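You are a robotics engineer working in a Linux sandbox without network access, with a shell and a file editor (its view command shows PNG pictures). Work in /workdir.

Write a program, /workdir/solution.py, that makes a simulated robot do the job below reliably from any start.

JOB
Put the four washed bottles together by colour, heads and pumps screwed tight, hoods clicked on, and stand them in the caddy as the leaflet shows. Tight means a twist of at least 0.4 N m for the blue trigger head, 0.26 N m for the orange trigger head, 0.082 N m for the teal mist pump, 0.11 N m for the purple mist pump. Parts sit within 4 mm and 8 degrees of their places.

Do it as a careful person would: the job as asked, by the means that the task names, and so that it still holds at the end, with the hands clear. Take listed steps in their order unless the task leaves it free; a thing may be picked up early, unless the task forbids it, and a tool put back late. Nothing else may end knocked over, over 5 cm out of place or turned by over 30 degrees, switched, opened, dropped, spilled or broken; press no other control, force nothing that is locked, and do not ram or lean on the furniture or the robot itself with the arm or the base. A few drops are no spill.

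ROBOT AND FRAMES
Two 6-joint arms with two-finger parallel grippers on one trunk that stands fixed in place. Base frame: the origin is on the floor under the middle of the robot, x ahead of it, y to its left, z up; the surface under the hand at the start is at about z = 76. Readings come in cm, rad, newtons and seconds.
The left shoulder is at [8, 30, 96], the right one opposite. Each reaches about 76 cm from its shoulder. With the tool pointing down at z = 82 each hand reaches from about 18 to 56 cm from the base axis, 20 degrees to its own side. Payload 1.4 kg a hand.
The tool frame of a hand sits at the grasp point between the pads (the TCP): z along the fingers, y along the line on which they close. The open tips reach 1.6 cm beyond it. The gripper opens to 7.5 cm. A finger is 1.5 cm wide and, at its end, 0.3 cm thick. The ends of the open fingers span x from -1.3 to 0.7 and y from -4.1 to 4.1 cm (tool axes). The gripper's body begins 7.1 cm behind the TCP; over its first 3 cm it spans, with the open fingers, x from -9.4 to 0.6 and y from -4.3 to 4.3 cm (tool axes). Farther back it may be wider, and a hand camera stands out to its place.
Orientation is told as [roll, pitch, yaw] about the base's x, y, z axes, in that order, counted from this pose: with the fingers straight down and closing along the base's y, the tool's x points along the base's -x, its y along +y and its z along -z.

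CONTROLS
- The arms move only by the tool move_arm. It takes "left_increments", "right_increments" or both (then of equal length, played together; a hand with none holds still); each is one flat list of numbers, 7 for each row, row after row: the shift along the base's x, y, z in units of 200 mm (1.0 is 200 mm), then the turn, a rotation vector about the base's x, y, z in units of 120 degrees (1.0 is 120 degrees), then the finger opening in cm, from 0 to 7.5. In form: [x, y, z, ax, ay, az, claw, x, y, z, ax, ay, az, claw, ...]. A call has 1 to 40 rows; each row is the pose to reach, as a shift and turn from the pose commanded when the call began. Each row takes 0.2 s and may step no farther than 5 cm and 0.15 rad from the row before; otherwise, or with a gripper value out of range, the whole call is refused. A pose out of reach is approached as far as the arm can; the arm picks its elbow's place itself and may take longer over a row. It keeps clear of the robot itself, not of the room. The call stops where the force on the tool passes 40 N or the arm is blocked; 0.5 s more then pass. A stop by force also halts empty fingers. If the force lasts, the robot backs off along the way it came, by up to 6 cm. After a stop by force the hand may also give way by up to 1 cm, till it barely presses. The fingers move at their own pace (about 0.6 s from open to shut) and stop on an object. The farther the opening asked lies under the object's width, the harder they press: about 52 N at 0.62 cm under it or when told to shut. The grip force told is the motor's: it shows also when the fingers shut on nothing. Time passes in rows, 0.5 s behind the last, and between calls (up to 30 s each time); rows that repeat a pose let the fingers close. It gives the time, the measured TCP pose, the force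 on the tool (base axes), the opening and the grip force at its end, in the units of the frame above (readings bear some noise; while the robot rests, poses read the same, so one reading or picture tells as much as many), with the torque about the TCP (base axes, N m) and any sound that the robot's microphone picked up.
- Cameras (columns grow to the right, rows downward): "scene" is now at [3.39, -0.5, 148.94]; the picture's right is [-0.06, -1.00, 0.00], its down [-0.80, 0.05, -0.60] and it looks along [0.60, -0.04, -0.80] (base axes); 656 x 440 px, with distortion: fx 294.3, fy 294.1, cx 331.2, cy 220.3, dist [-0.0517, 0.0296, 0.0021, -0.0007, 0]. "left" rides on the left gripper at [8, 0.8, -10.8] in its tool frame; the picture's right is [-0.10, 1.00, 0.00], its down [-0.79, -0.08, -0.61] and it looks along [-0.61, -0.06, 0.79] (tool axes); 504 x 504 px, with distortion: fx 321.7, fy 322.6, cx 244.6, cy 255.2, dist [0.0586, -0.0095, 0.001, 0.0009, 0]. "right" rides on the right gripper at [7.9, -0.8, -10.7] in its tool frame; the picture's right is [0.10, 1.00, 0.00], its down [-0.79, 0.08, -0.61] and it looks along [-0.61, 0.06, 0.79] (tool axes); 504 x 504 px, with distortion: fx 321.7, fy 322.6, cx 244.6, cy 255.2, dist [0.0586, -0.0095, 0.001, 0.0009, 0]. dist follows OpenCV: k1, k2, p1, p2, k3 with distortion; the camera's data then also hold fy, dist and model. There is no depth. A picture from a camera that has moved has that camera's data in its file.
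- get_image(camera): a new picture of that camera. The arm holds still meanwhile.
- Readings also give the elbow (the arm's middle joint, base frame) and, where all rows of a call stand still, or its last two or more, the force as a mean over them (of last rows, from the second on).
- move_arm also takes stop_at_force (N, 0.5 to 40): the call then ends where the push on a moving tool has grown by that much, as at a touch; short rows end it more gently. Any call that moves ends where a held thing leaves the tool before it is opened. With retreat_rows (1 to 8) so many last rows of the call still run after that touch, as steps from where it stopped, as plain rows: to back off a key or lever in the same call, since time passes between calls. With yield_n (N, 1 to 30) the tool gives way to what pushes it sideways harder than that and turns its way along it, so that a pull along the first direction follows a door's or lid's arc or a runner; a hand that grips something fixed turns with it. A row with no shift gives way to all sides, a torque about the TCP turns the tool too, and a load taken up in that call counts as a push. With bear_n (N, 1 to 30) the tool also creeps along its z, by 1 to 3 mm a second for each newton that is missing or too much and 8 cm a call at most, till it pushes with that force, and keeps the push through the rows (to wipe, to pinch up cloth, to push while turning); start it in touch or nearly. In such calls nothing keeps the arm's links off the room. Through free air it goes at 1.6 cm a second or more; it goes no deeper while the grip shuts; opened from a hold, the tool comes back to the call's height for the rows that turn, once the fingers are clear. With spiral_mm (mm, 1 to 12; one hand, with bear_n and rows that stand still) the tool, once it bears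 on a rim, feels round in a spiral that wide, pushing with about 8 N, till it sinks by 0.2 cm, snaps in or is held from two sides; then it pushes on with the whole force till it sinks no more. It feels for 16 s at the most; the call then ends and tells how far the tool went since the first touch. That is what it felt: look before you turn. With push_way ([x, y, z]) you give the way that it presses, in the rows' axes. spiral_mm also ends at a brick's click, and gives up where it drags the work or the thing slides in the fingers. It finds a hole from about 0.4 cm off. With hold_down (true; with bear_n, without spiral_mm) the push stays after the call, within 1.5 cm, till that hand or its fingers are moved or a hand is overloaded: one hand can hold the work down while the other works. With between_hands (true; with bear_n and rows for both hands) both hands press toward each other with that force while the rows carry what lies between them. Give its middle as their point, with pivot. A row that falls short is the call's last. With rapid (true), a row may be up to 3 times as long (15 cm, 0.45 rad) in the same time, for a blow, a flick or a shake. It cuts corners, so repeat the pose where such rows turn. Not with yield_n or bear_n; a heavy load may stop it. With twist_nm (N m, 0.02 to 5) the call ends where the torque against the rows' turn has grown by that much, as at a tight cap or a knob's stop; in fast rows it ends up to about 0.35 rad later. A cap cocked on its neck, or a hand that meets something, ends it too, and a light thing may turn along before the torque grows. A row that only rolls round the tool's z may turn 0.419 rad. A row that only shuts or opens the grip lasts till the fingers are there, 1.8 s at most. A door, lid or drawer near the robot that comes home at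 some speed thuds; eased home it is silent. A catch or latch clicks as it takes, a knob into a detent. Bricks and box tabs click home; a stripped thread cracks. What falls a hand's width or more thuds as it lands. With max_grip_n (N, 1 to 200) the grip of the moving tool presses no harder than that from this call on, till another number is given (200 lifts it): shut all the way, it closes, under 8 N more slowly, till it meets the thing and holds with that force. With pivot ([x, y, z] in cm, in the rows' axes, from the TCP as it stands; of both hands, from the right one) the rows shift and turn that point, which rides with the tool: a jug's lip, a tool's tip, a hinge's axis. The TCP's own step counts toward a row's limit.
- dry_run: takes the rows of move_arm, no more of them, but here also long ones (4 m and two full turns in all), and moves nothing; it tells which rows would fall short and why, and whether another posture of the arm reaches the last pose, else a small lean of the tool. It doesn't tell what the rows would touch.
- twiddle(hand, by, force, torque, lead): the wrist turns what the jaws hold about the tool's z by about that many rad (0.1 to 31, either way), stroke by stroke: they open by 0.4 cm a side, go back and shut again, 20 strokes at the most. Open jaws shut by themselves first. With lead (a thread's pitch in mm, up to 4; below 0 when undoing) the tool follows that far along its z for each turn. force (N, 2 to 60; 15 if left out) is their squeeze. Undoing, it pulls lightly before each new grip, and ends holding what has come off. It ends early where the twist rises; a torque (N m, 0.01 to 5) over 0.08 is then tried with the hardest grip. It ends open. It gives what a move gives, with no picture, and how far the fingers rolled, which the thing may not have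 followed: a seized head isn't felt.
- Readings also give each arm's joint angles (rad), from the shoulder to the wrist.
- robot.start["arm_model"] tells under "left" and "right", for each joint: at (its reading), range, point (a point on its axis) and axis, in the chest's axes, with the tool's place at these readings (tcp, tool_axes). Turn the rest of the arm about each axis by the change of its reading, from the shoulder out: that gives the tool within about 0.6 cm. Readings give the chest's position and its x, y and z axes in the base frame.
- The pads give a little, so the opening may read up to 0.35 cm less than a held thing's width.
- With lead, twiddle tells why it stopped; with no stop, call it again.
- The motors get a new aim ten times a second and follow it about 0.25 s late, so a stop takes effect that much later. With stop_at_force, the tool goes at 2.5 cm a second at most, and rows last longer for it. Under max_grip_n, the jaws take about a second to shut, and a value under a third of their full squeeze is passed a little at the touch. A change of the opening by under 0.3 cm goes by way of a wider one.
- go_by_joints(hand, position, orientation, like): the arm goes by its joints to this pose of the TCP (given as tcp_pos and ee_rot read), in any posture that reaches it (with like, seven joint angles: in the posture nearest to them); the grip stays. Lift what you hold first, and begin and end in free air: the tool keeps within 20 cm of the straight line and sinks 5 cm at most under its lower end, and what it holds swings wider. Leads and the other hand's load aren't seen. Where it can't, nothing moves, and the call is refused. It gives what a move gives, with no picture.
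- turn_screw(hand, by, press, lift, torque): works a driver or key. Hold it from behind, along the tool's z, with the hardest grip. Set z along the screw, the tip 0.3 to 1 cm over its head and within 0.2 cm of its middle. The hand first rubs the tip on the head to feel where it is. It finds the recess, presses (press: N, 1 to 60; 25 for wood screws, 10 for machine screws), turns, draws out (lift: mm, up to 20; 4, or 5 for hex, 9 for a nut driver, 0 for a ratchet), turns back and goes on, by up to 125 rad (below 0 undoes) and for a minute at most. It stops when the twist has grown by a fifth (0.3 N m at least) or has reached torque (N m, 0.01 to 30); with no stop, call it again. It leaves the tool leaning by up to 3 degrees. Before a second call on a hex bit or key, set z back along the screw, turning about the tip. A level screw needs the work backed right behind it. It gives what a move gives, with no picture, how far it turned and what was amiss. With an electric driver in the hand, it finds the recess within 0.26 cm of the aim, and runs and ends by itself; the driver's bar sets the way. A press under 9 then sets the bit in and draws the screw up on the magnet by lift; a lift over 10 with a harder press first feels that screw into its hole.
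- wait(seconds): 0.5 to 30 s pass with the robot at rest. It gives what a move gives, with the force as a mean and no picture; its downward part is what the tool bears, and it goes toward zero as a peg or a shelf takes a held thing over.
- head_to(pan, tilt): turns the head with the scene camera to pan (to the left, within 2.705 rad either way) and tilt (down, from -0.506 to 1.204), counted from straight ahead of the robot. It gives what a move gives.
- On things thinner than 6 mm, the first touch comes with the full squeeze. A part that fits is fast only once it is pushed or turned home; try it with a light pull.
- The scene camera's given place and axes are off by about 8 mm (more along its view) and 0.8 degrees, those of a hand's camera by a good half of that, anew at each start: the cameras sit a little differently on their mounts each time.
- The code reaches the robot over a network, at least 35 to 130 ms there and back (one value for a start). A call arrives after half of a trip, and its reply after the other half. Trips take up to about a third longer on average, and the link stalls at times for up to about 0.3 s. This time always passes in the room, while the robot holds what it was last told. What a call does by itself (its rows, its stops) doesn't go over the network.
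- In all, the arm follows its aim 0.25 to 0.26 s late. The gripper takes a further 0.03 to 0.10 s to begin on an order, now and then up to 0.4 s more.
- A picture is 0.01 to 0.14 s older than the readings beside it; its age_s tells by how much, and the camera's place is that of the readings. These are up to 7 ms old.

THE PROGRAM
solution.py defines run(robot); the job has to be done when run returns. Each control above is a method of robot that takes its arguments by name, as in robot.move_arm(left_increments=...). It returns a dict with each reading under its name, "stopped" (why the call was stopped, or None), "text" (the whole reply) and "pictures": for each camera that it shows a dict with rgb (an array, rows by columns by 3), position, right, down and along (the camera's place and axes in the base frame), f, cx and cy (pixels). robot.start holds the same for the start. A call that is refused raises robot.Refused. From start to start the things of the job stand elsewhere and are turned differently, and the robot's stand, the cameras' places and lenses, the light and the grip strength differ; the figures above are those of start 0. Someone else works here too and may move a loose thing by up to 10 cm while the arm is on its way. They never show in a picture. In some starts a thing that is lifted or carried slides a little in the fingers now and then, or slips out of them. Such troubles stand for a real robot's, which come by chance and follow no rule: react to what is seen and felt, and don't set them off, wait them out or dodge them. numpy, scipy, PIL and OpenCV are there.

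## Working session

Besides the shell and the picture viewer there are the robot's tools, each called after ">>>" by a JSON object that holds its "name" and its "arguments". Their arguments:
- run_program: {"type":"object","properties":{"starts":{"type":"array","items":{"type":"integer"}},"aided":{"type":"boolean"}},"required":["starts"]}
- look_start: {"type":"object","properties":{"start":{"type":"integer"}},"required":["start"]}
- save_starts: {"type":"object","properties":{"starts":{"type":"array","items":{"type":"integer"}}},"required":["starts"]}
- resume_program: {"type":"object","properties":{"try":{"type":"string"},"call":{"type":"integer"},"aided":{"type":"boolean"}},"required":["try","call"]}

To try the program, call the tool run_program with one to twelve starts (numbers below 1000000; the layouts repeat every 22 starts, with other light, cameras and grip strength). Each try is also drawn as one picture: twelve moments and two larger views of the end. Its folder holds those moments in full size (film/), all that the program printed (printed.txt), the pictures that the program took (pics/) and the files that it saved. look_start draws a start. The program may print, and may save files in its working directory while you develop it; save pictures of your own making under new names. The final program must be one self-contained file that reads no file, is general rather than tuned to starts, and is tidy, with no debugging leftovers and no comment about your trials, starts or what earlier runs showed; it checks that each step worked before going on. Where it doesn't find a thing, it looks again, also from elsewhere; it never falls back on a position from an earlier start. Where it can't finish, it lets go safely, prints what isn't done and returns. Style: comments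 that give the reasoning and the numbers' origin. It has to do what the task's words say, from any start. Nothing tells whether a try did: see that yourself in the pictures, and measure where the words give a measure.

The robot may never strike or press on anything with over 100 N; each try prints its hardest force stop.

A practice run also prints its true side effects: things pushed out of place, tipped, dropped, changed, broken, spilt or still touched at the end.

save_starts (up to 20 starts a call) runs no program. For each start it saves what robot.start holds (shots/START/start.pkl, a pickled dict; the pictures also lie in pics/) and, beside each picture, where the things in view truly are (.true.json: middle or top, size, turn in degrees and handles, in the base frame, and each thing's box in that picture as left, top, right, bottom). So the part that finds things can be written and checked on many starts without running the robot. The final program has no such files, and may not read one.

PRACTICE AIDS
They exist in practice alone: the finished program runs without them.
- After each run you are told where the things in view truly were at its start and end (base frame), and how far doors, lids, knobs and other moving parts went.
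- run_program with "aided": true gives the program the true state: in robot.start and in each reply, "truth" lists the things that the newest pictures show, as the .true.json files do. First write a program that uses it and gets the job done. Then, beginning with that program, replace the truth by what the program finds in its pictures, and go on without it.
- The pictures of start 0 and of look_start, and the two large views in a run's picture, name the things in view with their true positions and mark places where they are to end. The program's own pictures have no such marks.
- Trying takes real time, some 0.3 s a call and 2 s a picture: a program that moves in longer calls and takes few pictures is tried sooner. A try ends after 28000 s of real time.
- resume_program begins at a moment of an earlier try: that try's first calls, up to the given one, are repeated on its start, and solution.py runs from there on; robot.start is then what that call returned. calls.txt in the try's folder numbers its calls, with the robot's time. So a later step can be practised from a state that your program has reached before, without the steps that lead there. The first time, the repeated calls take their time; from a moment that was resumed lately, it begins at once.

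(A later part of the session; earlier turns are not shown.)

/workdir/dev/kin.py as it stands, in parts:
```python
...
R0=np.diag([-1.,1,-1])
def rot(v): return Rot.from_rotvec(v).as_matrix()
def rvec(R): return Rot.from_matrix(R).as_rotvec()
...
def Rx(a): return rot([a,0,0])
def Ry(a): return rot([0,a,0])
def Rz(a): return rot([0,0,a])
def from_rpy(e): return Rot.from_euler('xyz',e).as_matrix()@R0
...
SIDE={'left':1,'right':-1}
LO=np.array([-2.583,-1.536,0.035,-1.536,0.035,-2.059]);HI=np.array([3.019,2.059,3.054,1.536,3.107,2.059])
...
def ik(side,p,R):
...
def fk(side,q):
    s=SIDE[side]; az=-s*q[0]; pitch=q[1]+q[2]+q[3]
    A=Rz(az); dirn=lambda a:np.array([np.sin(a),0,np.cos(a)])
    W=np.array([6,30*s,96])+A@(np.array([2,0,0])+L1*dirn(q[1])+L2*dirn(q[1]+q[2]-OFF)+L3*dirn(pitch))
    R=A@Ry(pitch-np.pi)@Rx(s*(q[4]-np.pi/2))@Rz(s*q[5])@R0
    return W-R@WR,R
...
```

>>> {"name": "run_program", "arguments": {"starts": [0], "aided": true}}

```text
start 0: the program ran to its end; ended at 20 s after 5 calls; force stops 0; side effects: none; picture: runs/004_start0/film.png
truly, at the start (base frame, cm): blue sprayer body middle [42.0, 21.7, 82.4], turned -70.0 degrees; teal mister body middle [34.8, 6.4, 81.0], turned -31.0 degrees; purple mister body middle [41.7, 35.1, 81.0], turned -114.0 degrees; orange sprayer body middle [49.7, 36.5, 82.4], turned 51.0 degrees; blue trigger head middle [55.4, -20.0, 84.7], turned 0.0 degrees; orange trigger head middle [58.9, -29.9, 78.1], turned 24.0 degrees; teal mist pump middle [45.5, -20.0, 82.6], turned -90.0 degrees; purple mist pump middle [45.5, -27.0, 82.6], turned -90.0 degrees; teal spray hood middle [35.6, -13.3, 77.8], turned 3.0 degrees; purple spray hood middle [33.3, -23.3, 77.8], turned 51.0 degrees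; left bench drawer middle [49.8, 23.0, 63.3], slid to 0.0 (shut 0.0, open 31.0); right bench drawer middle [49.8, -39.0, 63.3], slid to 0.0 (shut 0.0, open 31.0); brown work mat middle [47.5, 0.0, 81.3], turned -90.0 degrees; bottle caddy middle [49.5, 0.0, 78.4], turned -90.0 degrees; bottle leaflet middle [73.5, -15.0, 89.3], turned -90.0 degrees; sponge middle [70.0, 53.0, 77.6]
truly, at the end (base frame, cm): blue sprayer body middle [42.0, 21.7, 82.4], turned -70.0 degrees; teal mister body middle [34.8, 6.4, 81.0], turned -31.0 degrees; purple mister body middle [41.7, 35.1, 81.0], turned -114.0 degrees; orange sprayer body middle [49.7, 36.5, 82.4], turned 51.0 degrees; blue trigger head middle [55.4, -20.0, 84.7], turned 0.0 degrees; orange trigger head middle [58.9, -29.9, 78.1], turned 24.0 degrees; teal mist pump middle [45.5, -20.0, 82.6], turned -90.0 degrees; purple mist pump middle [45.5, -27.0, 82.6], turned -90.0 degrees; teal spray hood middle [35.6, -13.3, 77.8], turned 3.0 degrees; purple spray hood middle [33.3, -23.3, 77.8], turned 51.0 degrees; right bench drawer middle [49.8, -39.0, 63.3], slid to 0.0 (shut 0.0, open 31.0); brown work mat middle [47.5, 0.0, 81.3], turned -90.0 degrees; bottle caddy middle [49.5, 0.0, 78.4], turned -90.0 degrees; bottle leaflet middle [73.5, -15.0, 89.3], turned -90.0 degrees; left bench drawer middle [49.8, 23.0, 63.3], slid to 0.0 (shut 0.0, open 31.0); grey tray middle [71.0, -55.0, 77.1], turned -178.0 degrees
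truly, parts that move: left bench drawer slides from 0 (shut) to 310 (open) mm: 0 at the start, 0 to 0 on the way, 0 at the end; right bench drawer slides from 0 (shut) to 310 (open) mm: 0 at the start, 0 to 0 on the way, 0 at the end
elbow', 'right_tcp_pos', 'right_ee_rot', 'right_ft_force', 'right_mean force', 'right_torque', 'right_opening', 'right_grip_force', 'right_joint angles', 'right_elbow', 'chest position', 'chest axes', 'head pan, tilt', 'truth', 'pictures'])
t: 11.4
left_tcp_pos: [39.97, 30.08, 92.6]
left_ee_rot: [0.002, -0.004, 0.0]
left_ft_force: [1.1, -0.7, -0.9]
left_mean force: [0.59, 0.16, -0.67]
left_torque: [-0.01, -0.01, 0.0]
left_opening: 7.5
left_grip_force: 0.0
left_joint angles: [-0.002, 0.44, 0.0, 1.501, 1.197, 1.573, -0.002]
left_elbow: [19.2, 30.01, 119.9]
right_tcp_pos: [40.05, -29.79, 92.41]
right_ee_rot: [0.003, 0.001, 0.004]
right_ft_force: [-0.3, 0.0, 0.0]
right_mean force: [0.26, -0.17, -0.86]
right_torque: [0.01, 0.01, 0.02]
right_opening: 7.5
right_grip_force: 0.0
right_joint angles: [0.005, 0.449, 0.0, 1.496, 1.197, 1.567, 0.002]
right_elbow: [19.39, -29.89, 119.79]
chest position: [-0.01, 0.0, 95.99]
chest axes: [[1.0, 0.0, 0.0], [0.0, 1.0, 0.0], [0.0, 0.0, 1.0]]
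head pan, tilt: [-0.063, 0.93]
1.1104984283447266 dict_keys(['stopped', 'text', 'left hand would fall short', 'truth', 'pictures'])
left hand would fall short: row 1 (row 1: joint 4 at its end (1 is at the shoulder); short by 30.8 cm and 0.0 rad; no clear posture reaches the last pose from here)
8.091179847717285 dict_keys(['stopped', 'text', 't', 'left_tcp_pos', 'left_ee_rot', 'left_ft_force', 'left_torque', 'left_opening', 'left_grip_force', 'left_joint angles', 'left_elbow', 'right_tcp_pos', 'right_ee_rot', 'right_ft_force', 'right_torque', 'right_opening', 'right_grip_force', 'right_joint angles', 'right_elbow', "left joints allow a turn about the tool's z of", 'chest position', 'chest axes', 'head pan, tilt', 'truth', 'pictures'])
t: 20.1
left_tcp_pos: [40.02, 30.09, 100.32]
left_ee_rot: [0.002, -0.007, 0.0]
left_ft_force: [-4.0, 0.1, -1.2]
left_torque: [0.0, -0.02, 0.0]
left_opening: 7.5
left_grip_force: 0.1
left_joint angles: [-0.002, 0.449, 0.0, 1.18, 1.506, 1.573, -0.002]
left_elbow: [19.51, 30.01, 119.79]
right_tcp_pos: [40.06, -29.79, 92.43]
right_ee_rot: [0.003, 0.001, 0.004]
right_ft_force: [0.2, -0.5, -0.3]
right_torque: [0.02, -0.01, 0.02]
right_opening: 7.5
right_grip_force: 0.0
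right_joint angles: [0.005, 0.449, 0.0, 1.496, 1.197, 1.567, 0.002]
right_elbow: [19.39, -29.89, 119.79]
left joints allow a turn about the tool's z of: [2.094, -2.094]
chest position: [-0.01, 0.0, 95.99]
chest axes: [[1.0, 0.0, 0.0], [0.0, 1.0, 0.0], [0.0, 0.0, 1.0]]
head pan, tilt: [-0.063, 0.93]
```

```bash
cd /workdir; ls -R runs/004_start0 | head -40; cut -c1-600 runs/004_start0/printed.txt | grep -v '^left_\|^right_\|^chest' | head -30; cat runs/004_start0/calls.txt | cut -c1-200
```

```text
runs/004_start0:
calls.txt
film
film.png
pics
printed.txt
solution.py

runs/004_start0/film:
00_0s.png
01_0s.png
02_11s.png
03_11s.png
04_11s.png
05_11s.png
06_20s.png
07_20s.png
08_20s.png
09_20s.png
10_20s.png
11_20s.png

runs/004_start0/pics:
000_left.json
000_left.png
000_right.json
000_right.png
000_scene.json
000_scene.png
002_left.json
002_left.png
/workdir/runs/004_start0 ['.link', 'solution.py', 'printed.txt', 'pics'] True 2 3.13.15 (main, Aug  5 2026, 12:25:43) [GCC 15.3.0]
['Refused', 'start']
dict_keys(['stopped', 'text', 't', 'left_tcp_pos', 'left_ee_rot', 'left_ft_force', 'left_torque', 'left_opening', 'left_grip_force', 'left_joint angles', 'left_elbow', 'right_tcp_pos', 'right_ee_rot', 'right_ft_force', 'right_torque', 'right_opening', 'right_grip_force', 'right_joint angles', 'right_elbow', 'chest position', 'chest axes', 'head pan, tilt', 'truth', 'pictures', 'arm_model'])
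[{'name': 'blue sprayer body', 'centre': [42.0, 21.7, 82.4], 'size': [5.6, 5.5, 11.7], 'yaw': -70.0, 'tilt': 0, 'foot_top_z': [76.6, 88.3]}, {'name': 'teal mister body', 'centre': [34.8, 6.4, 81.0], 'size': [3.8, 3.8, 8.8], 'yaw': -31.0, 'tilt': 0, 'foot_top_z': [76.6, 85.4]}, {'name': 'purple mister body', 'centre': [41.7, 35.1, 81.0], 'size': [3.2, 3.2, 8.8], 'yaw': -114.0, 'tilt': 0, 'foot_top_z': [76.6, 85.4]}, {'name': 'orange sprayer body', 'centre': [49.7, 36.5, 82.4], 'size': [5.1, 5.0, 11.7], 'yaw': 51.0, 'tilt': 0, 'foot_top_z': [76.6, 88.3]}, {'name': 'blue trigger head', 'centre': 
1.055727243423462 dict_keys(['stopped', 'text', 't', 'left_tcp_pos', 'left_ee_rot', 'left_ft_force', 'left_torque', 'left_opening', 'left_grip_force', 'left_joint angles', 'left_elbow', 'right_tcp_pos', 'right_ee_rot', 'right_ft_force', 'right_torque', 'right_opening', 'right_grip_force', 'right_joint angles', 'right_elbow', "left joints allow a turn about the tool's z of", "right joints allow a turn about the tool's z of", 'chest position', 'chest axes', 'head pan, tilt', 'truth', 'pictures']) dict_keys([])
t: 0.8
left joints allow a turn about the tool's z of: [2.094, -2.094]
right joints allow a turn about the tool's z of: [2.094, -2.094]
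head pan, tilt: [-0.063, 0.93]
1.1559491157531738 dict_keys(['stopped', 'text', 'taken', 'truth', 'pictures']) dict_keys(['left'])
taken
8.842588186264038 dict_keys(['stopped', 'text', 't', 'left_tcp_pos', 'left_ee_rot', 'left_ft_force', 'left_mean force', 'left_torque', 'left_opening', 'left_grip_force', 'left_joint angles', 'left_elbow', 'right_tcp_pos', 'right_ee_rot', 'right_ft_force', 'right_mean force', 'right_torque', 'right_opening', 'right_grip_force', 'right_joint angles', 'right_elbow', 'chest position', 'chest axes', 'head pan, tilt', 'truth', 'pictures'])
t: 11.4
head pan, tilt: [-0.063, 0.93]
1.1104984283447266 dict_keys(['stopped', 'text', 'left hand would fall short', 'truth', 'pictures'])
left hand would fall short: row 1 (row 1: joint 4 at its end (1 is at the shoulder); short by 30.8 cm and 0.0 rad; no clear posture reaches the last pose from here)
8.091179847717285 dict_keys(['stopped', 'text', 't', 'left_tcp_pos', 'left_ee_rot', 'left_ft_force', 'left_torque', 'left_opening', 'left_grip_force', 'left_joint angles', 'left_elbow', 'right_tcp_pos', 'right_ee_rot', 'right_ft_force', 'right_torque', 'right_opening', 'right_grip_force', 'right_joint angles', 'right_elbow', "left joints allow a turn about the tool's z of", 'chest position', 'chest axes', 'head pan, tilt', 'truth', 'pictures'])
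t: 20.1
left joints allow a turn about the tool's z of: [2.094, -2.094]
head pan, tilt: [-0.063, 0.93]
1 0.8 s move_arm
2 0.9 s get_image
3 11.4 s wait
4 11.5 s dry_run
5 20.1 s move_arm
```

```bash
cd /workdir; cat > dev/ex.py <<'E'
# quick exploration helpers
import numpy as np,time,pickle,cv2
from kin import *
np.set_printoptions(precision=2,suppress=True,linewidth=160)
def pose(az,tilt,roll=0,lat=0):
    az,tilt,roll,lat=np.radians([az,tilt,roll,lat])
    return Rz(az)@Ry(-tilt)@Rx(lat)@Rz(roll)@R0
def ok(side,p,R,m=0.03):
    q=ik(side,np.array(p,float),R)
    return q is not None and (q>LO+m).all() and (q<HI-m).all()
class X:
    def __init__(s,robot):
        s.r=robot; s.last=dict(robot.start); s.log=[]; s.claw={h:round(min(7.5,robot.start[h+'_opening']),2) for h in SIDE}
        for h in SIDE:
            if robot.start[h+'_grip_force']>3: s.claw[h]=0
    def upd(s,r):
        s.last.update({k:v for k,v in r.items() if k!='pictures'})
        if r['stopped']: print('STOPPED',r['stopped'])
        ex=[l for l in r['text'].split('\n') if not l.startswith(('left_','right_','chest','head pan','t:','left joints','right joints'))]
        if ex: print('TXT',ex)
        return r
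    def P(s,h): return np.array(s.last[h+'_tcp_pos']),from_rpy(s.last[h+'_ee_rot'])
    def rows(s,h,path,claw):
        p0,Rr=s.P(h)
        return [float(x) for p,R in path for x in (*((p-p0)/20),*(rvec(R@Rr.T)/np.radians(120)),claw)]
    def path(s,h,p,R,v,joint):
        p0,Rr=s.P(h); p=np.array(p,float)
        for n in range(1,200):
            if joint:
                a,b=ik(h,p0,Rr),ik(h,p,R); pa=[fk(h,a+(b-a)*i/n) for i in range(n+1)]
            else:
                w=rvec(R@Rr.T); pa=[(p0+(p-p0)*i/n,rot(w*i/n)@Rr) for i in range(n+1)]
            if all(np.linalg.norm(x[0]-y[0])<v and np.linalg.norm(rvec(x[1]@y[1].T))<0.14 for x,y in zip(pa,pa[1:])): return pa[1:]
    def go(s,h,p,R=None,claw=None,v=4,joint=False,**kw):
        if R is None: R=s.P(h)[1]
        if not ok(h,p,R,0): print('!! unreachable',h,p,ik(h,np.array(p,float),R)); return
        if claw is not None: s.claw[h]=claw
        while True:
            pa=s.path(h,p,R,v,joint)
            r=s.upd(s.r.move_arm(**{h+'_increments':s.rows(h,pa[:40],s.claw[h])},**kw))
            if len(pa)<=40 or r['stopped']: return r
    def rel(s,h,d,**kw): return s.go(h,s.P(h)[0]+d,**kw)
    def grip(s,h,claw,**kw):
        s.claw[h]=claw
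        r=s.upd(s.r.move_arm(**{h+'_increments':[0,0,0,0,0,0,claw]},**kw)); s.show(h); return r
    def show(s,h,tag=''):
        l=s.last; print(tag,h,'t',l['t'],l[h+'_tcp_pos'],l[h+'_ee_rot'],'F',l[h+'_ft_force'],'T',l[h+'_torque'],'open',l[h+'_opening'],l[h+'_grip_force'])
    def pic(s,c,tag=''):
        r=s.r.get_image(camera=c); p=r['pictures'][c]
        s.log.append(dict(cam=c,tag=tag,pic=p,state=dict(s.last),truth=r.get('truth')))
        pickle.dump(s.log,open('log.pkl','wb')); return p
    def truth(s,*names):
        for o in s.last.get('truth',[]):
            if any(n in o['name'] for n in names): print('   T',{k:v for k,v in o.items() if k!='size'})
E
cat > solution.py <<'E'
import sys
sys.path.insert(0,'/workdir/dev')
from ex import *
def run(robot):
    x=X(robot)
    x.rel('left',[0,0,10]);x.rel('right',[0,0,10])
    x.go('left',[30,40,102],pose(20,10),joint=True)
    for tag,p,R in [('leaf1',[58,-24,104],pose(5,55)),('leaf2',[62,-26,100],pose(0,50)),('leaf3',[60,-12,104],pose(15,55)),('leaf4',[62,-12,99],pose(15,45)),
                    ('rack1',[48,-24,98],pose(10,25)),('rack2',[44,-30,96],pose(15,45)),('rack3',[42,-36,92],pose(50,40)),('rack4',[50,-42,94],pose(70,30)),('rack5',[50,-26,99],pose(0,-5)),
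                    ('caddy',[45,-8,95],pose(20,10))]:
        x.go('right',p,R,joint=True); x.show('right',tag); x.pic('right',tag)
    x.go('right',[35,-14,108],pose(20,30),joint=True)
    x.go('right',[42,-10,108],pose(30,80),joint=True)
    x.go('left',[36,14,112],pose(-30,60,0,-50),joint=True)
    x.pic('left','g1');x.pic('scene','g1')
    x.go('right',[42,-10,108],pose(30,80,90),joint=True)
    x.pic('left','g2');x.pic('scene','g2')
    x.go('right',[42,-10,108],pose(30,80,-90),joint=True)
    x.pic('left','g3');x.pic('scene','g3')
    x.grip('right',0);x.pic('right','shut');x.pic('left','g4')
    x.grip('right',3);x.pic('right','3')
E
cat > /tmp/t.py <<'E'
import sys
sys.path.insert(0,'/workdir/dev')
from ex import *
for tag,p,R in [('leaf1',[58,-24,104],pose(5,55)),('leaf2',[62,-26,100],pose(0,50)),('leaf3',[60,-12,104],pose(15,55)),('leaf4',[62,-12,99],pose(15,45)),
                    ('rack1',[48,-24,98],pose(10,25)),('rack2',[44,-30,96],pose(15,45)),('rack3',[42,-36,92],pose(50,40)),('rack4',[50,-42,94],pose(70,30)),('rack5',[50,-26,99],pose(0,-5)),
                    ('caddy',[45,-8,95],pose(20,10)),(0,[35,-14,108],pose(20,30)),(1,[42,-10,108],pose(30,80))]: print(tag,ok('right',p,R),ik('right',np.array(p),R))
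print(ik('left',np.array([36,14,112]),pose(-30,60,0,-50)),pose(-30,60,0,-50))
E
python3 /tmp/t.py
```

```text
leaf1 True [0.12 0.31 1.5  0.38 1.6  0.02]
leaf2 True [0.09 0.53 1.28 0.46 1.64 0.06]
leaf3 True [0.34 0.5  1.22 0.46 1.63 0.04]
leaf4 True [0.32 0.75 0.91 0.7  1.61 0.04]
rack1 True [ 0.14  0.35  1.43  0.93  1.56 -0.03]
rack2 True [-0.08 -0.07  2.13  0.33  1.33 -0.24]
rack3 True [-0.36  0.2   1.9   0.77  0.92 -1.14]
rack4 True [-0.37  0.78  0.91  1.47  1.05 -1.59]
rack5 False None
caddy True [0.51 0.75 0.89 1.32 1.6  0.16]
0 True [ 0.53 -0.03  1.49  1.16  1.66  0.16]
1 True [ 0.5  -0.33  2.32 -0.24  1.54 -0.  ]
[ 0.05  0.03  1.57  1.13  0.36 -0.71] [[-0.43  0.9   0.1 ]
 [ 0.25  0.22 -0.94]
 [-0.87 -0.38 -0.32]]
```

```bash
cd /workdir; sed -i "s/('rack5',\[50,-26,99\],pose(0,-5))/('rack5',[53,-24,99],pose(0,15))/" solution.py; cat > dev/mont.py <<'E'
import sys,cv2,numpy as np,glob,os
# usage: mont.py out cols scale files...
out,cols,sc=sys.argv[1],int(sys.argv[2]),float(sys.argv[3])
ims=[]
for f in sys.argv[4:]:
    im=cv2.imread(f); im=cv2.resize(im,None,fx=sc,fy=sc,interpolation=cv2.INTER_CUBIC if sc>1 else cv2.INTER_AREA)
    cv2.putText(im,os.path.basename(f)[:-4],(4,16),0,.55,(0,0,255),2); ims.append(im)
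h=max(i.shape[0] for i in ims);w=max(i.shape[1] for i in ims)
ims=[cv2.copyMakeBorder(i,0,h-i.shape[0],0,w-i.shape[1],0) for i in ims]
while len(ims)%cols: ims.append(ims[0]*0)
cv2.imwrite(out,np.vstack([np.hstack(ims[i:i+cols]) for i in range(0,len(ims),cols)]))
E
```

```text
(no output)
```

>>> {"name": "run_program", "arguments": {"starts": [0], "aided": true}}

```text
start 0: the program ran to its end; ended at 39 s after 39 calls; force stops 0; side effects: none; picture: runs/005_start0/film.png
truly, at the start (base frame, cm): blue sprayer body middle [42.0, 21.7, 82.4], turned -70.0 degrees; teal mister body middle [34.8, 6.4, 81.0], turned -31.0 degrees; purple mister body middle [41.7, 35.1, 81.0], turned -114.0 degrees; orange sprayer body middle [49.7, 36.5, 82.4], turned 51.0 degrees; blue trigger head middle [55.4, -20.0, 84.7], turned 0.0 degrees; orange trigger head middle [58.9, -29.9, 78.1], turned 24.0 degrees; teal mist pump middle [45.5, -20.0, 82.6], turned -90.0 degrees; purple mist pump middle [45.5, -27.0, 82.6], turned -90.0 degrees; teal spray hood middle [35.6, -13.3, 77.8], turned 3.0 degrees; purple spray hood middle [33.3, -23.3, 77.8], turned 51.0 degrees; left bench drawer middle [49.8, 23.0, 63.3], slid to 0.0 (shut 0.0, open 31.0); right bench drawer middle [49.8, -39.0, 63.3], slid to 0.0 (shut 0.0, open 31.0); brown work mat middle [47.5, 0.0, 81.3], turned -90.0 degrees; bottle caddy middle [49.5, 0.0, 78.4], turned -90.0 degrees; bottle leaflet middle [73.5, -15.0, 89.3], turned -90.0 degrees; sponge middle [70.0, 53.0, 77.6]
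truly, at the end (base frame, cm): blue sprayer body middle [42.0, 21.7, 82.4], turned -70.0 degrees; teal mister body middle [34.8, 6.4, 81.0], turned -31.0 degrees; purple mister body middle [41.7, 35.1, 81.0], turned -114.0 degrees; orange sprayer body middle [49.7, 36.5, 82.4], turned 51.0 degrees; blue trigger head middle [55.4, -20.0, 84.7], turned 0.0 degrees; orange trigger head middle [58.9, -29.9, 78.1], turned 24.0 degrees; teal mist pump middle [45.5, -20.0, 82.6], turned -90.0 degrees; purple mist pump middle [45.5, -27.0, 82.6], turned -90.0 degrees; teal spray hood middle [35.6, -13.3, 77.8], turned 3.0 degrees; purple spray hood middle [33.3, -23.3, 77.8], turned 51.0 degrees; bottle caddy middle [49.5, 0.0, 78.4], turned -90.0 degrees; brown work mat middle [47.5, 0.0, 81.3], turned -90.0 degrees; bottle leaflet middle [73.5, -15.0, 89.3], turned -90.0 degrees
truly, parts that move: left bench drawer slides from 0 (shut) to 310 (open) mm: 0 at the start, 0 to 0 on the way, 0 at the end; right bench drawer slides from 0 (shut) to 310 (open) mm: 0 at the start, 0 to 0 on the way, 0 at the end; kitchen scale tare button slides from 0 (shut) to 2 (open) mm: -0 at the start, -0 to -0 on the way, -0 at the end
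leaf1 right t 5.8 [57.88, -23.86, 103.75] [-0.003, -0.956, 0.094] F [-2.0, -0.5, -1.2] T [-0.03, -0.05, 0.04] open 7.5 0.1
leaf2 right t 6.8 [62.13, -26.1, 100.14] [0.007, -0.874, -0.004] F [-6.6, -0.4, -2.3] T [-0.05, -0.04, 0.02] open 7.5 0.1
leaf3 right t 8.3 [59.75, -12.03, 103.84] [-0.007, -0.96, 0.265] F [-3.5, -1.2, -1.9] T [0.03, -0.04, 0.0] open 7.5 0.1
leaf4 right t 9.5 [62.04, -12.12, 99.16] [0.0, -0.792, 0.258] F [5.7, 1.6, 1.2] T [-0.04, 0.05, 0.01] open 7.5 0.1
rack1 right t 11.2 [47.91, -23.94, 98.06] [0.004, -0.438, 0.169] F [5.5, 0.1, 1.2] T [-0.01, -0.01, -0.06] open 7.5 0.1
rack2 right t 12.5 [44.39, -29.93, 96.05] [-0.012, -0.773, 0.267] F [3.6, -0.9, -0.2] T [0.0, 0.08, -0.04] open 7.5 0.0
rack3 right t 14.4 [41.83, -36.26, 91.9] [0.0, -0.705, 0.878] F [-3.0, 1.3, -0.9] T [-0.03, 0.01, -0.05] open 7.5 0.0
rack4 right t 15.8 [49.77, -41.83, 94.16] [0.009, -0.523, 1.213] F [-6.3, 2.7, -1.4] T [0.01, -0.01, -0.04] open 7.5 0.1
rack5 right t 18.6 [53.05, -23.91, 98.9] [0.0, -0.257, 0.01] F [-1.5, -1.1, -0.1] T [-0.06, -0.04, 0.04] open 7.5 0.0
caddy right t 20.3 [44.8, -8.25, 94.49] [-0.002, -0.167, 0.346] F [0.4, -0.8, -1.4] T [-0.01, 0.03, 0.01] open 7.5 0.1
 right t 37.3 [41.99, -9.99, 108.12] [1.39, -0.002, -1.047] F [-0.6, 0.2, -0.1] T [0.0, -0.01, -0.01] open 0.0 40.0
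 right t 38.5 [41.99, -9.99, 108.12] [1.39, -0.002, -1.047] F [0.5, -0.1, 0.2] T [-0.01, 0.0, 0.01] open 3.0 0.1
```

```bash
cd /workdir; d=$(ls -d runs/* | tail -1); ls $d/pics/*.png | xargs -n1 basename | tr '\n' ' '; python3 dev/mont.py v/a.png 2 1.7 $(ls $d/pics/*right.png | sed -n 2,5p);  python3 dev/mont.py v/b.png 3 1.2 $(ls $d/pics/*right.png | sed -n 6,11p)
```

```text
000_left.png 000_right.png 000_scene.png 006_right.png 008_right.png 010_right.png 012_right.png 015_right.png 017_right.png 019_right.png 021_right.png 024_right.png 026_right.png 031_left.png 032_scene.png 034_left.png 035_scene.png 038_left.png 039_scene.png 041_right.png 042_left.png 044_right.png 
```

View /workdir/v/a.png

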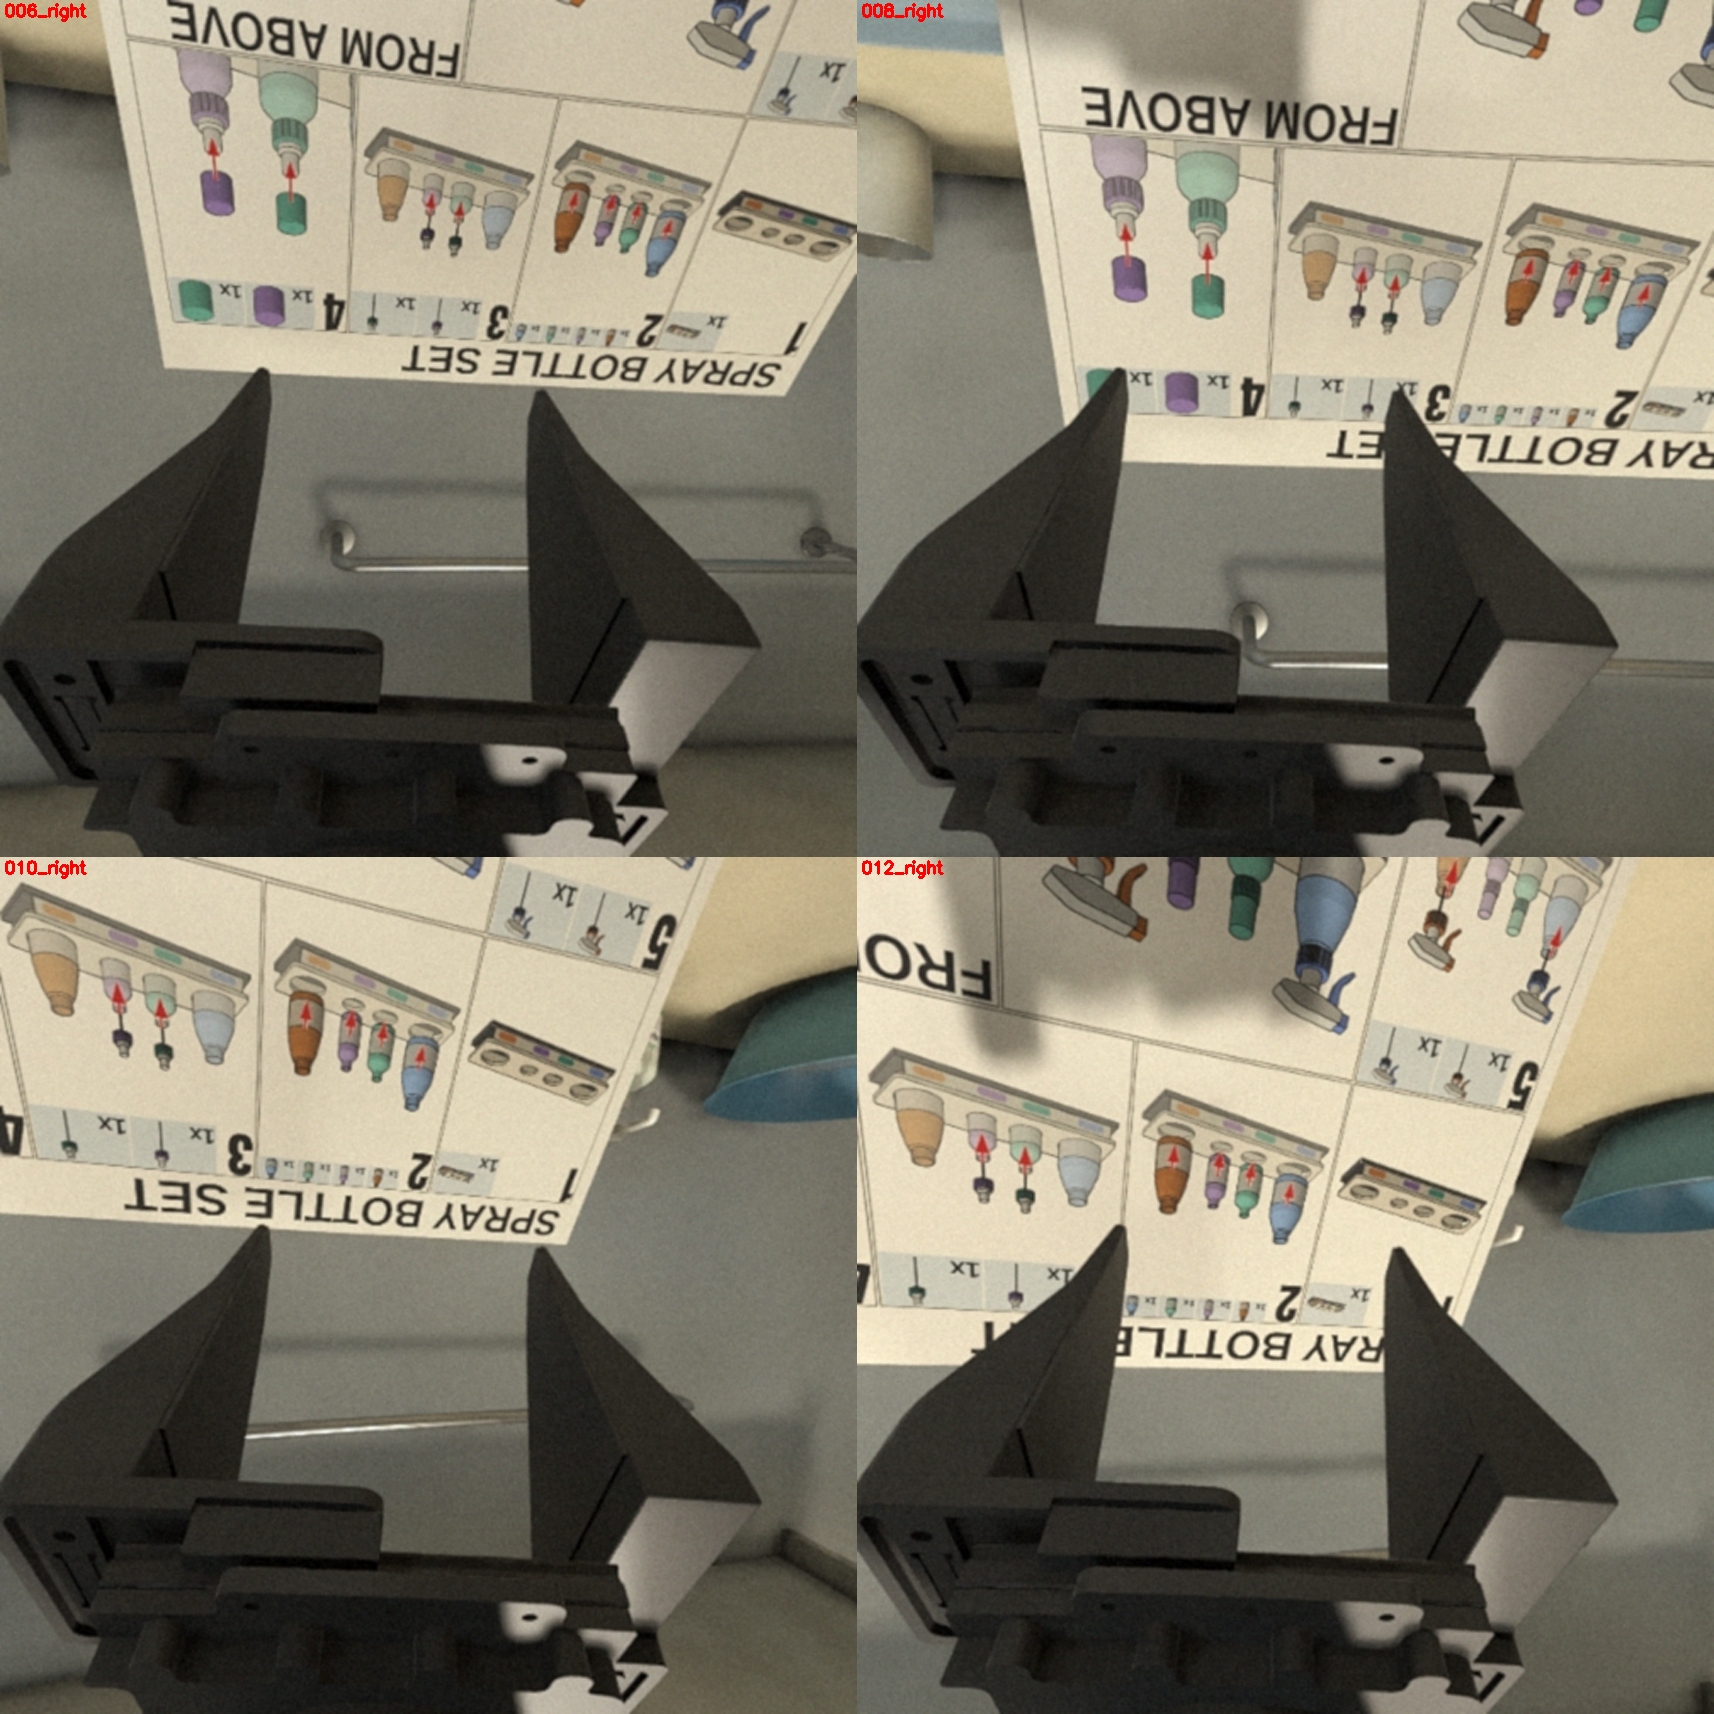

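View /workdir/v/b.png

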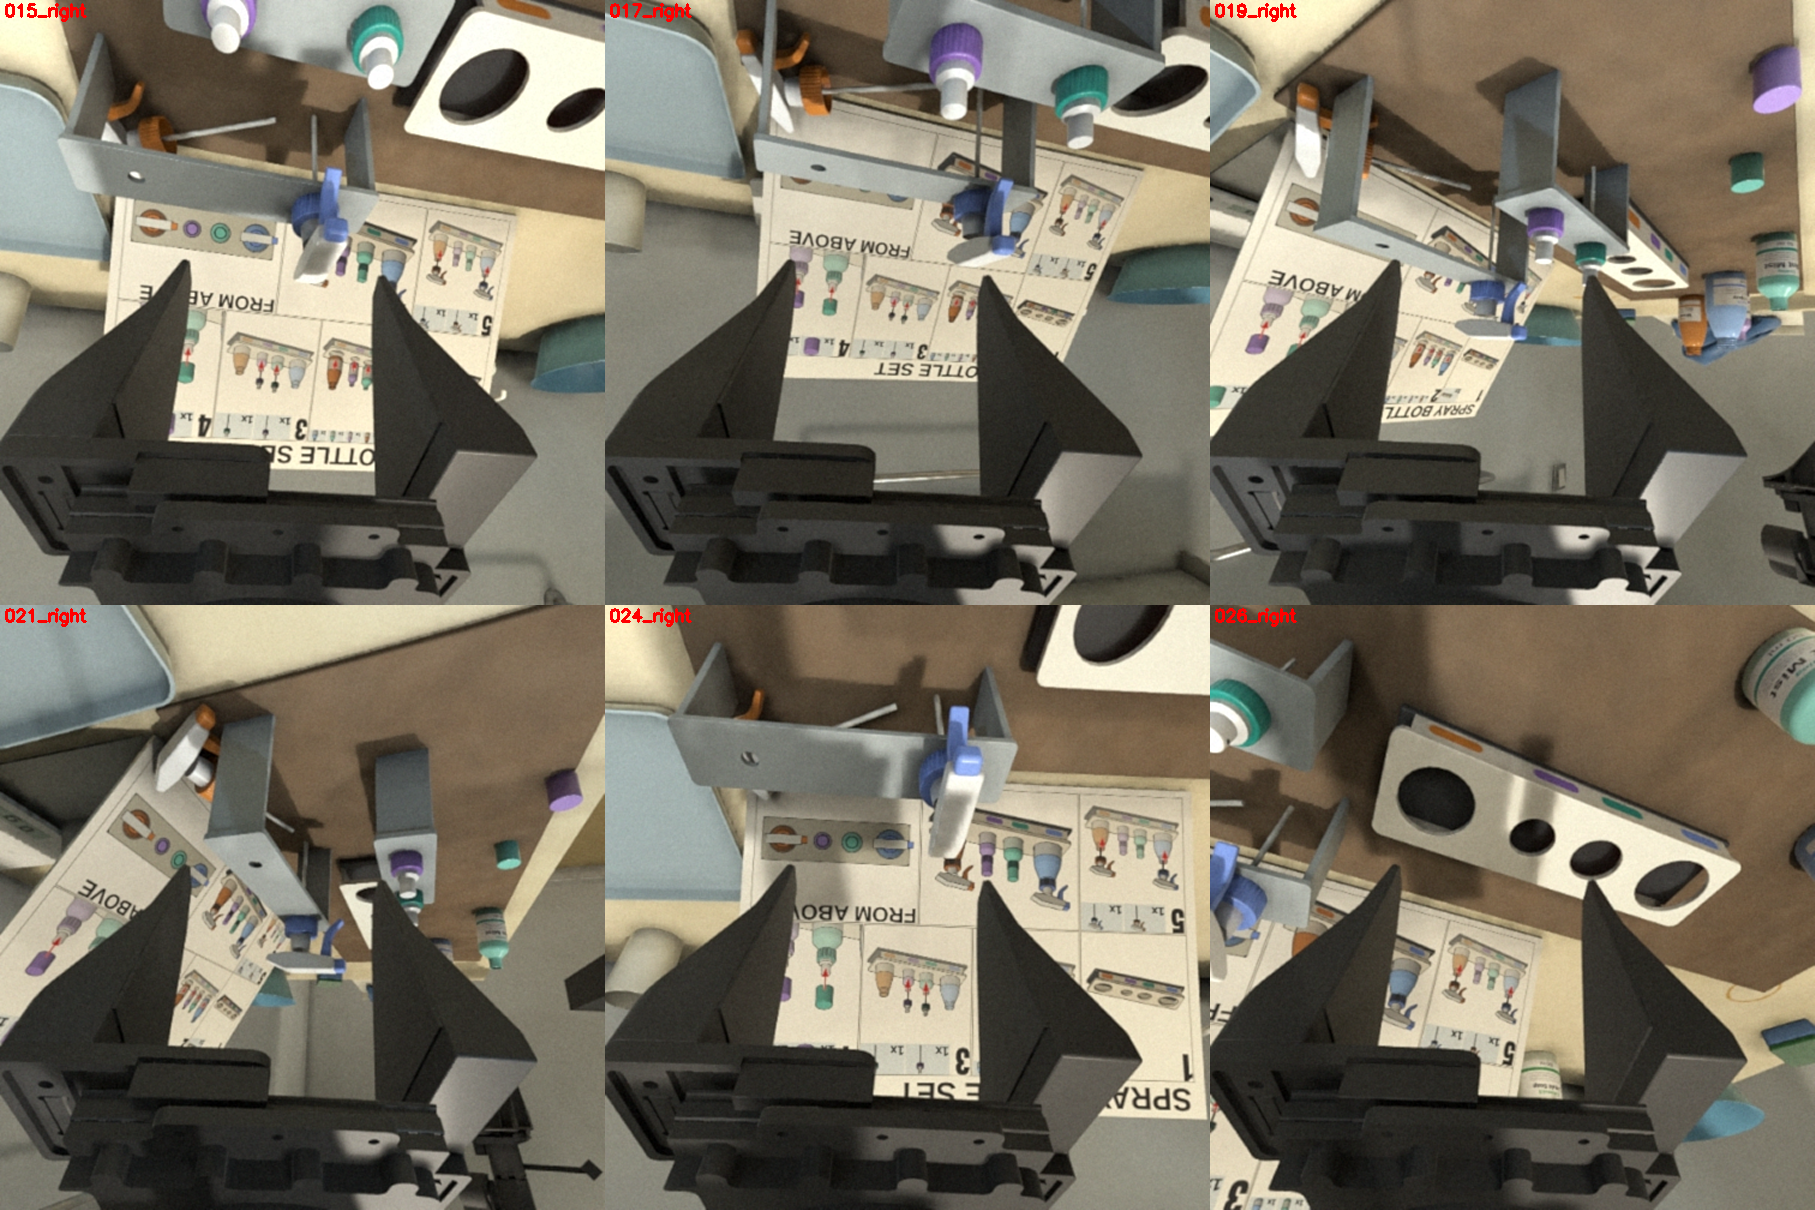

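```bash
cd /workdir; d=runs/005_start0/pics; python3 dev/mont.py v/a.png 3 1.0 $d/031_left.png $d/034_left.png $d/038_left.png $d/042_left.png $d/041_right.png $d/044_right.png
```

```text
(no output)
```

View /workdir/v/a.png

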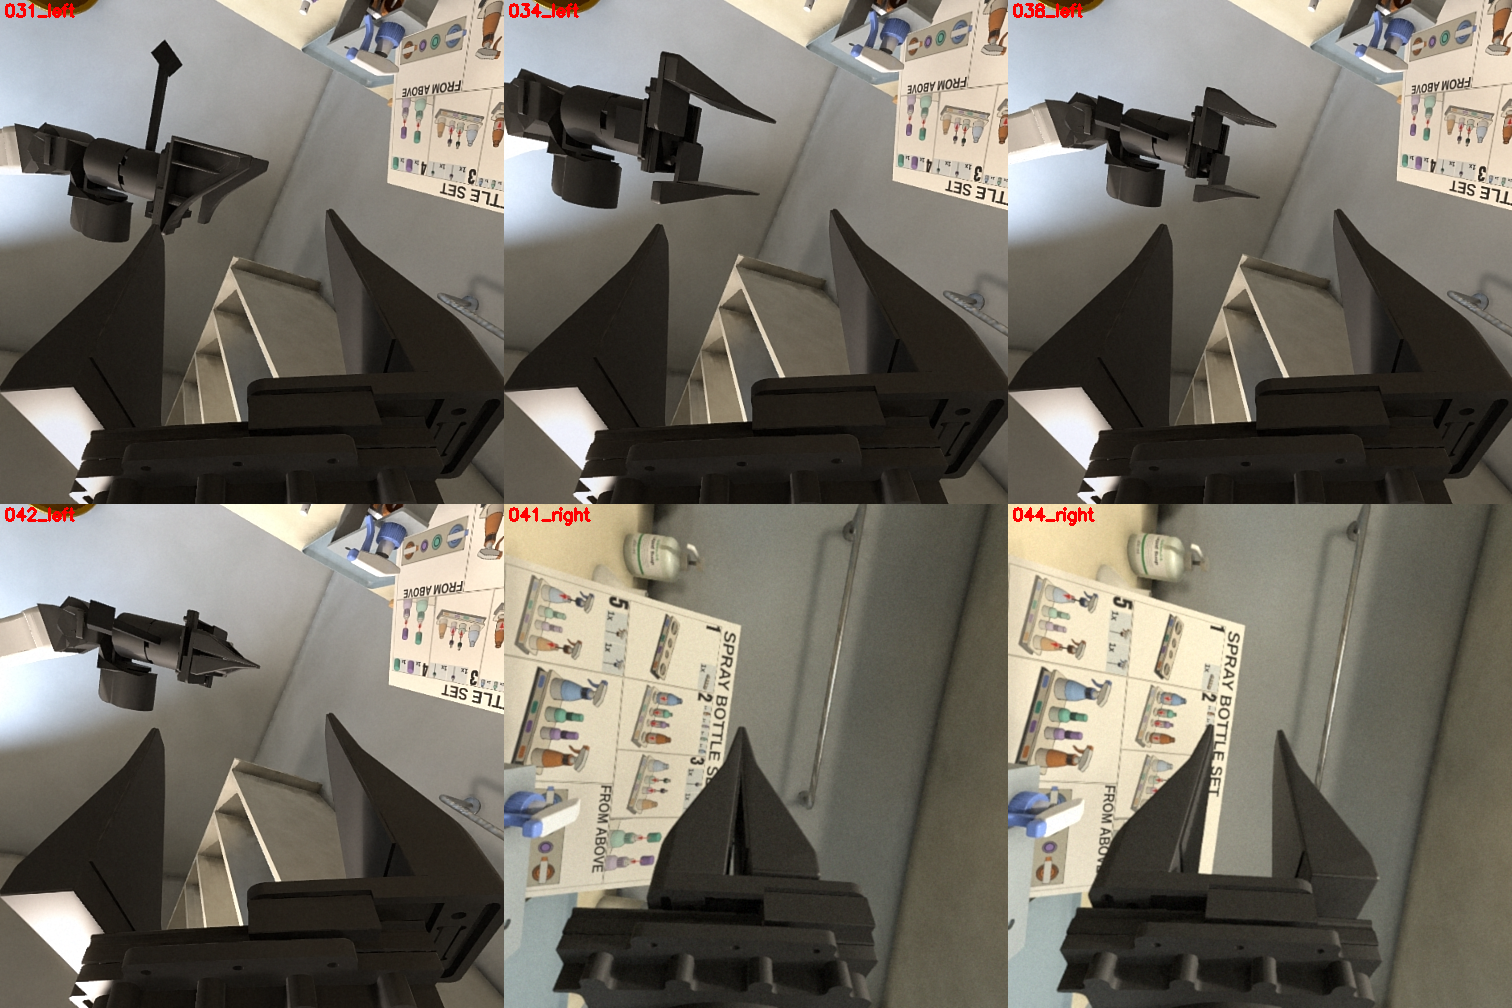

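```bash
cd /workdir
cat >> dev/ex.py <<'E'
def find(x,name):
    for o in x.last.get('truth',[]):
        if name in o['name']: return o
X.find=find
E
cat > solution.py <<'E'
import sys
sys.path.insert(0,'/workdir/dev')
from ex import *
def run(robot):
    t0=time.time(); print(t0)
    x=X(robot); h='right'
    T={o['name']:o for o in robot.start['truth']}
    p=np.array(T['teal mist pump']['centre']); b=np.array(T['teal mister body']['centre'])
    x.rel('right',[0,0,8])
    x.rel('left',[0,0,8])
    x.go(h,[p[0],p[1],92],R0,claw=4); x.go(h,[p[0],p[1],89],R0); x.pic(h,'above')
    x.go(h,[p[0],p[1],86],R0,v=1); x.show(h); x.pic(h,'at')
    x.grip(h,0,max_grip_n=15); x.pic(h,'grip'); x.truth('teal')
    x.rel(h,[0,0,9],v=1.5);x.pic(h,'lift'); x.truth('teal')
    x.go(h,[b[0],b[1],95],R0); x.show(h); x.truth('teal')
    # left camera looks on from the side
    x.go('left',[30,15,104],pose(-40,45),joint=True)
    Rl=pose(-55,45,0,-10)
    x.go('left',np.array([b[0],b[1],0])+[-7,12,99],Rl,joint=True); x.show('left')
    x.pic('left','side');x.pic('scene');x.truth('teal')
    print(time.time()-t0,time.time())
E
```

```text
(no output)
```

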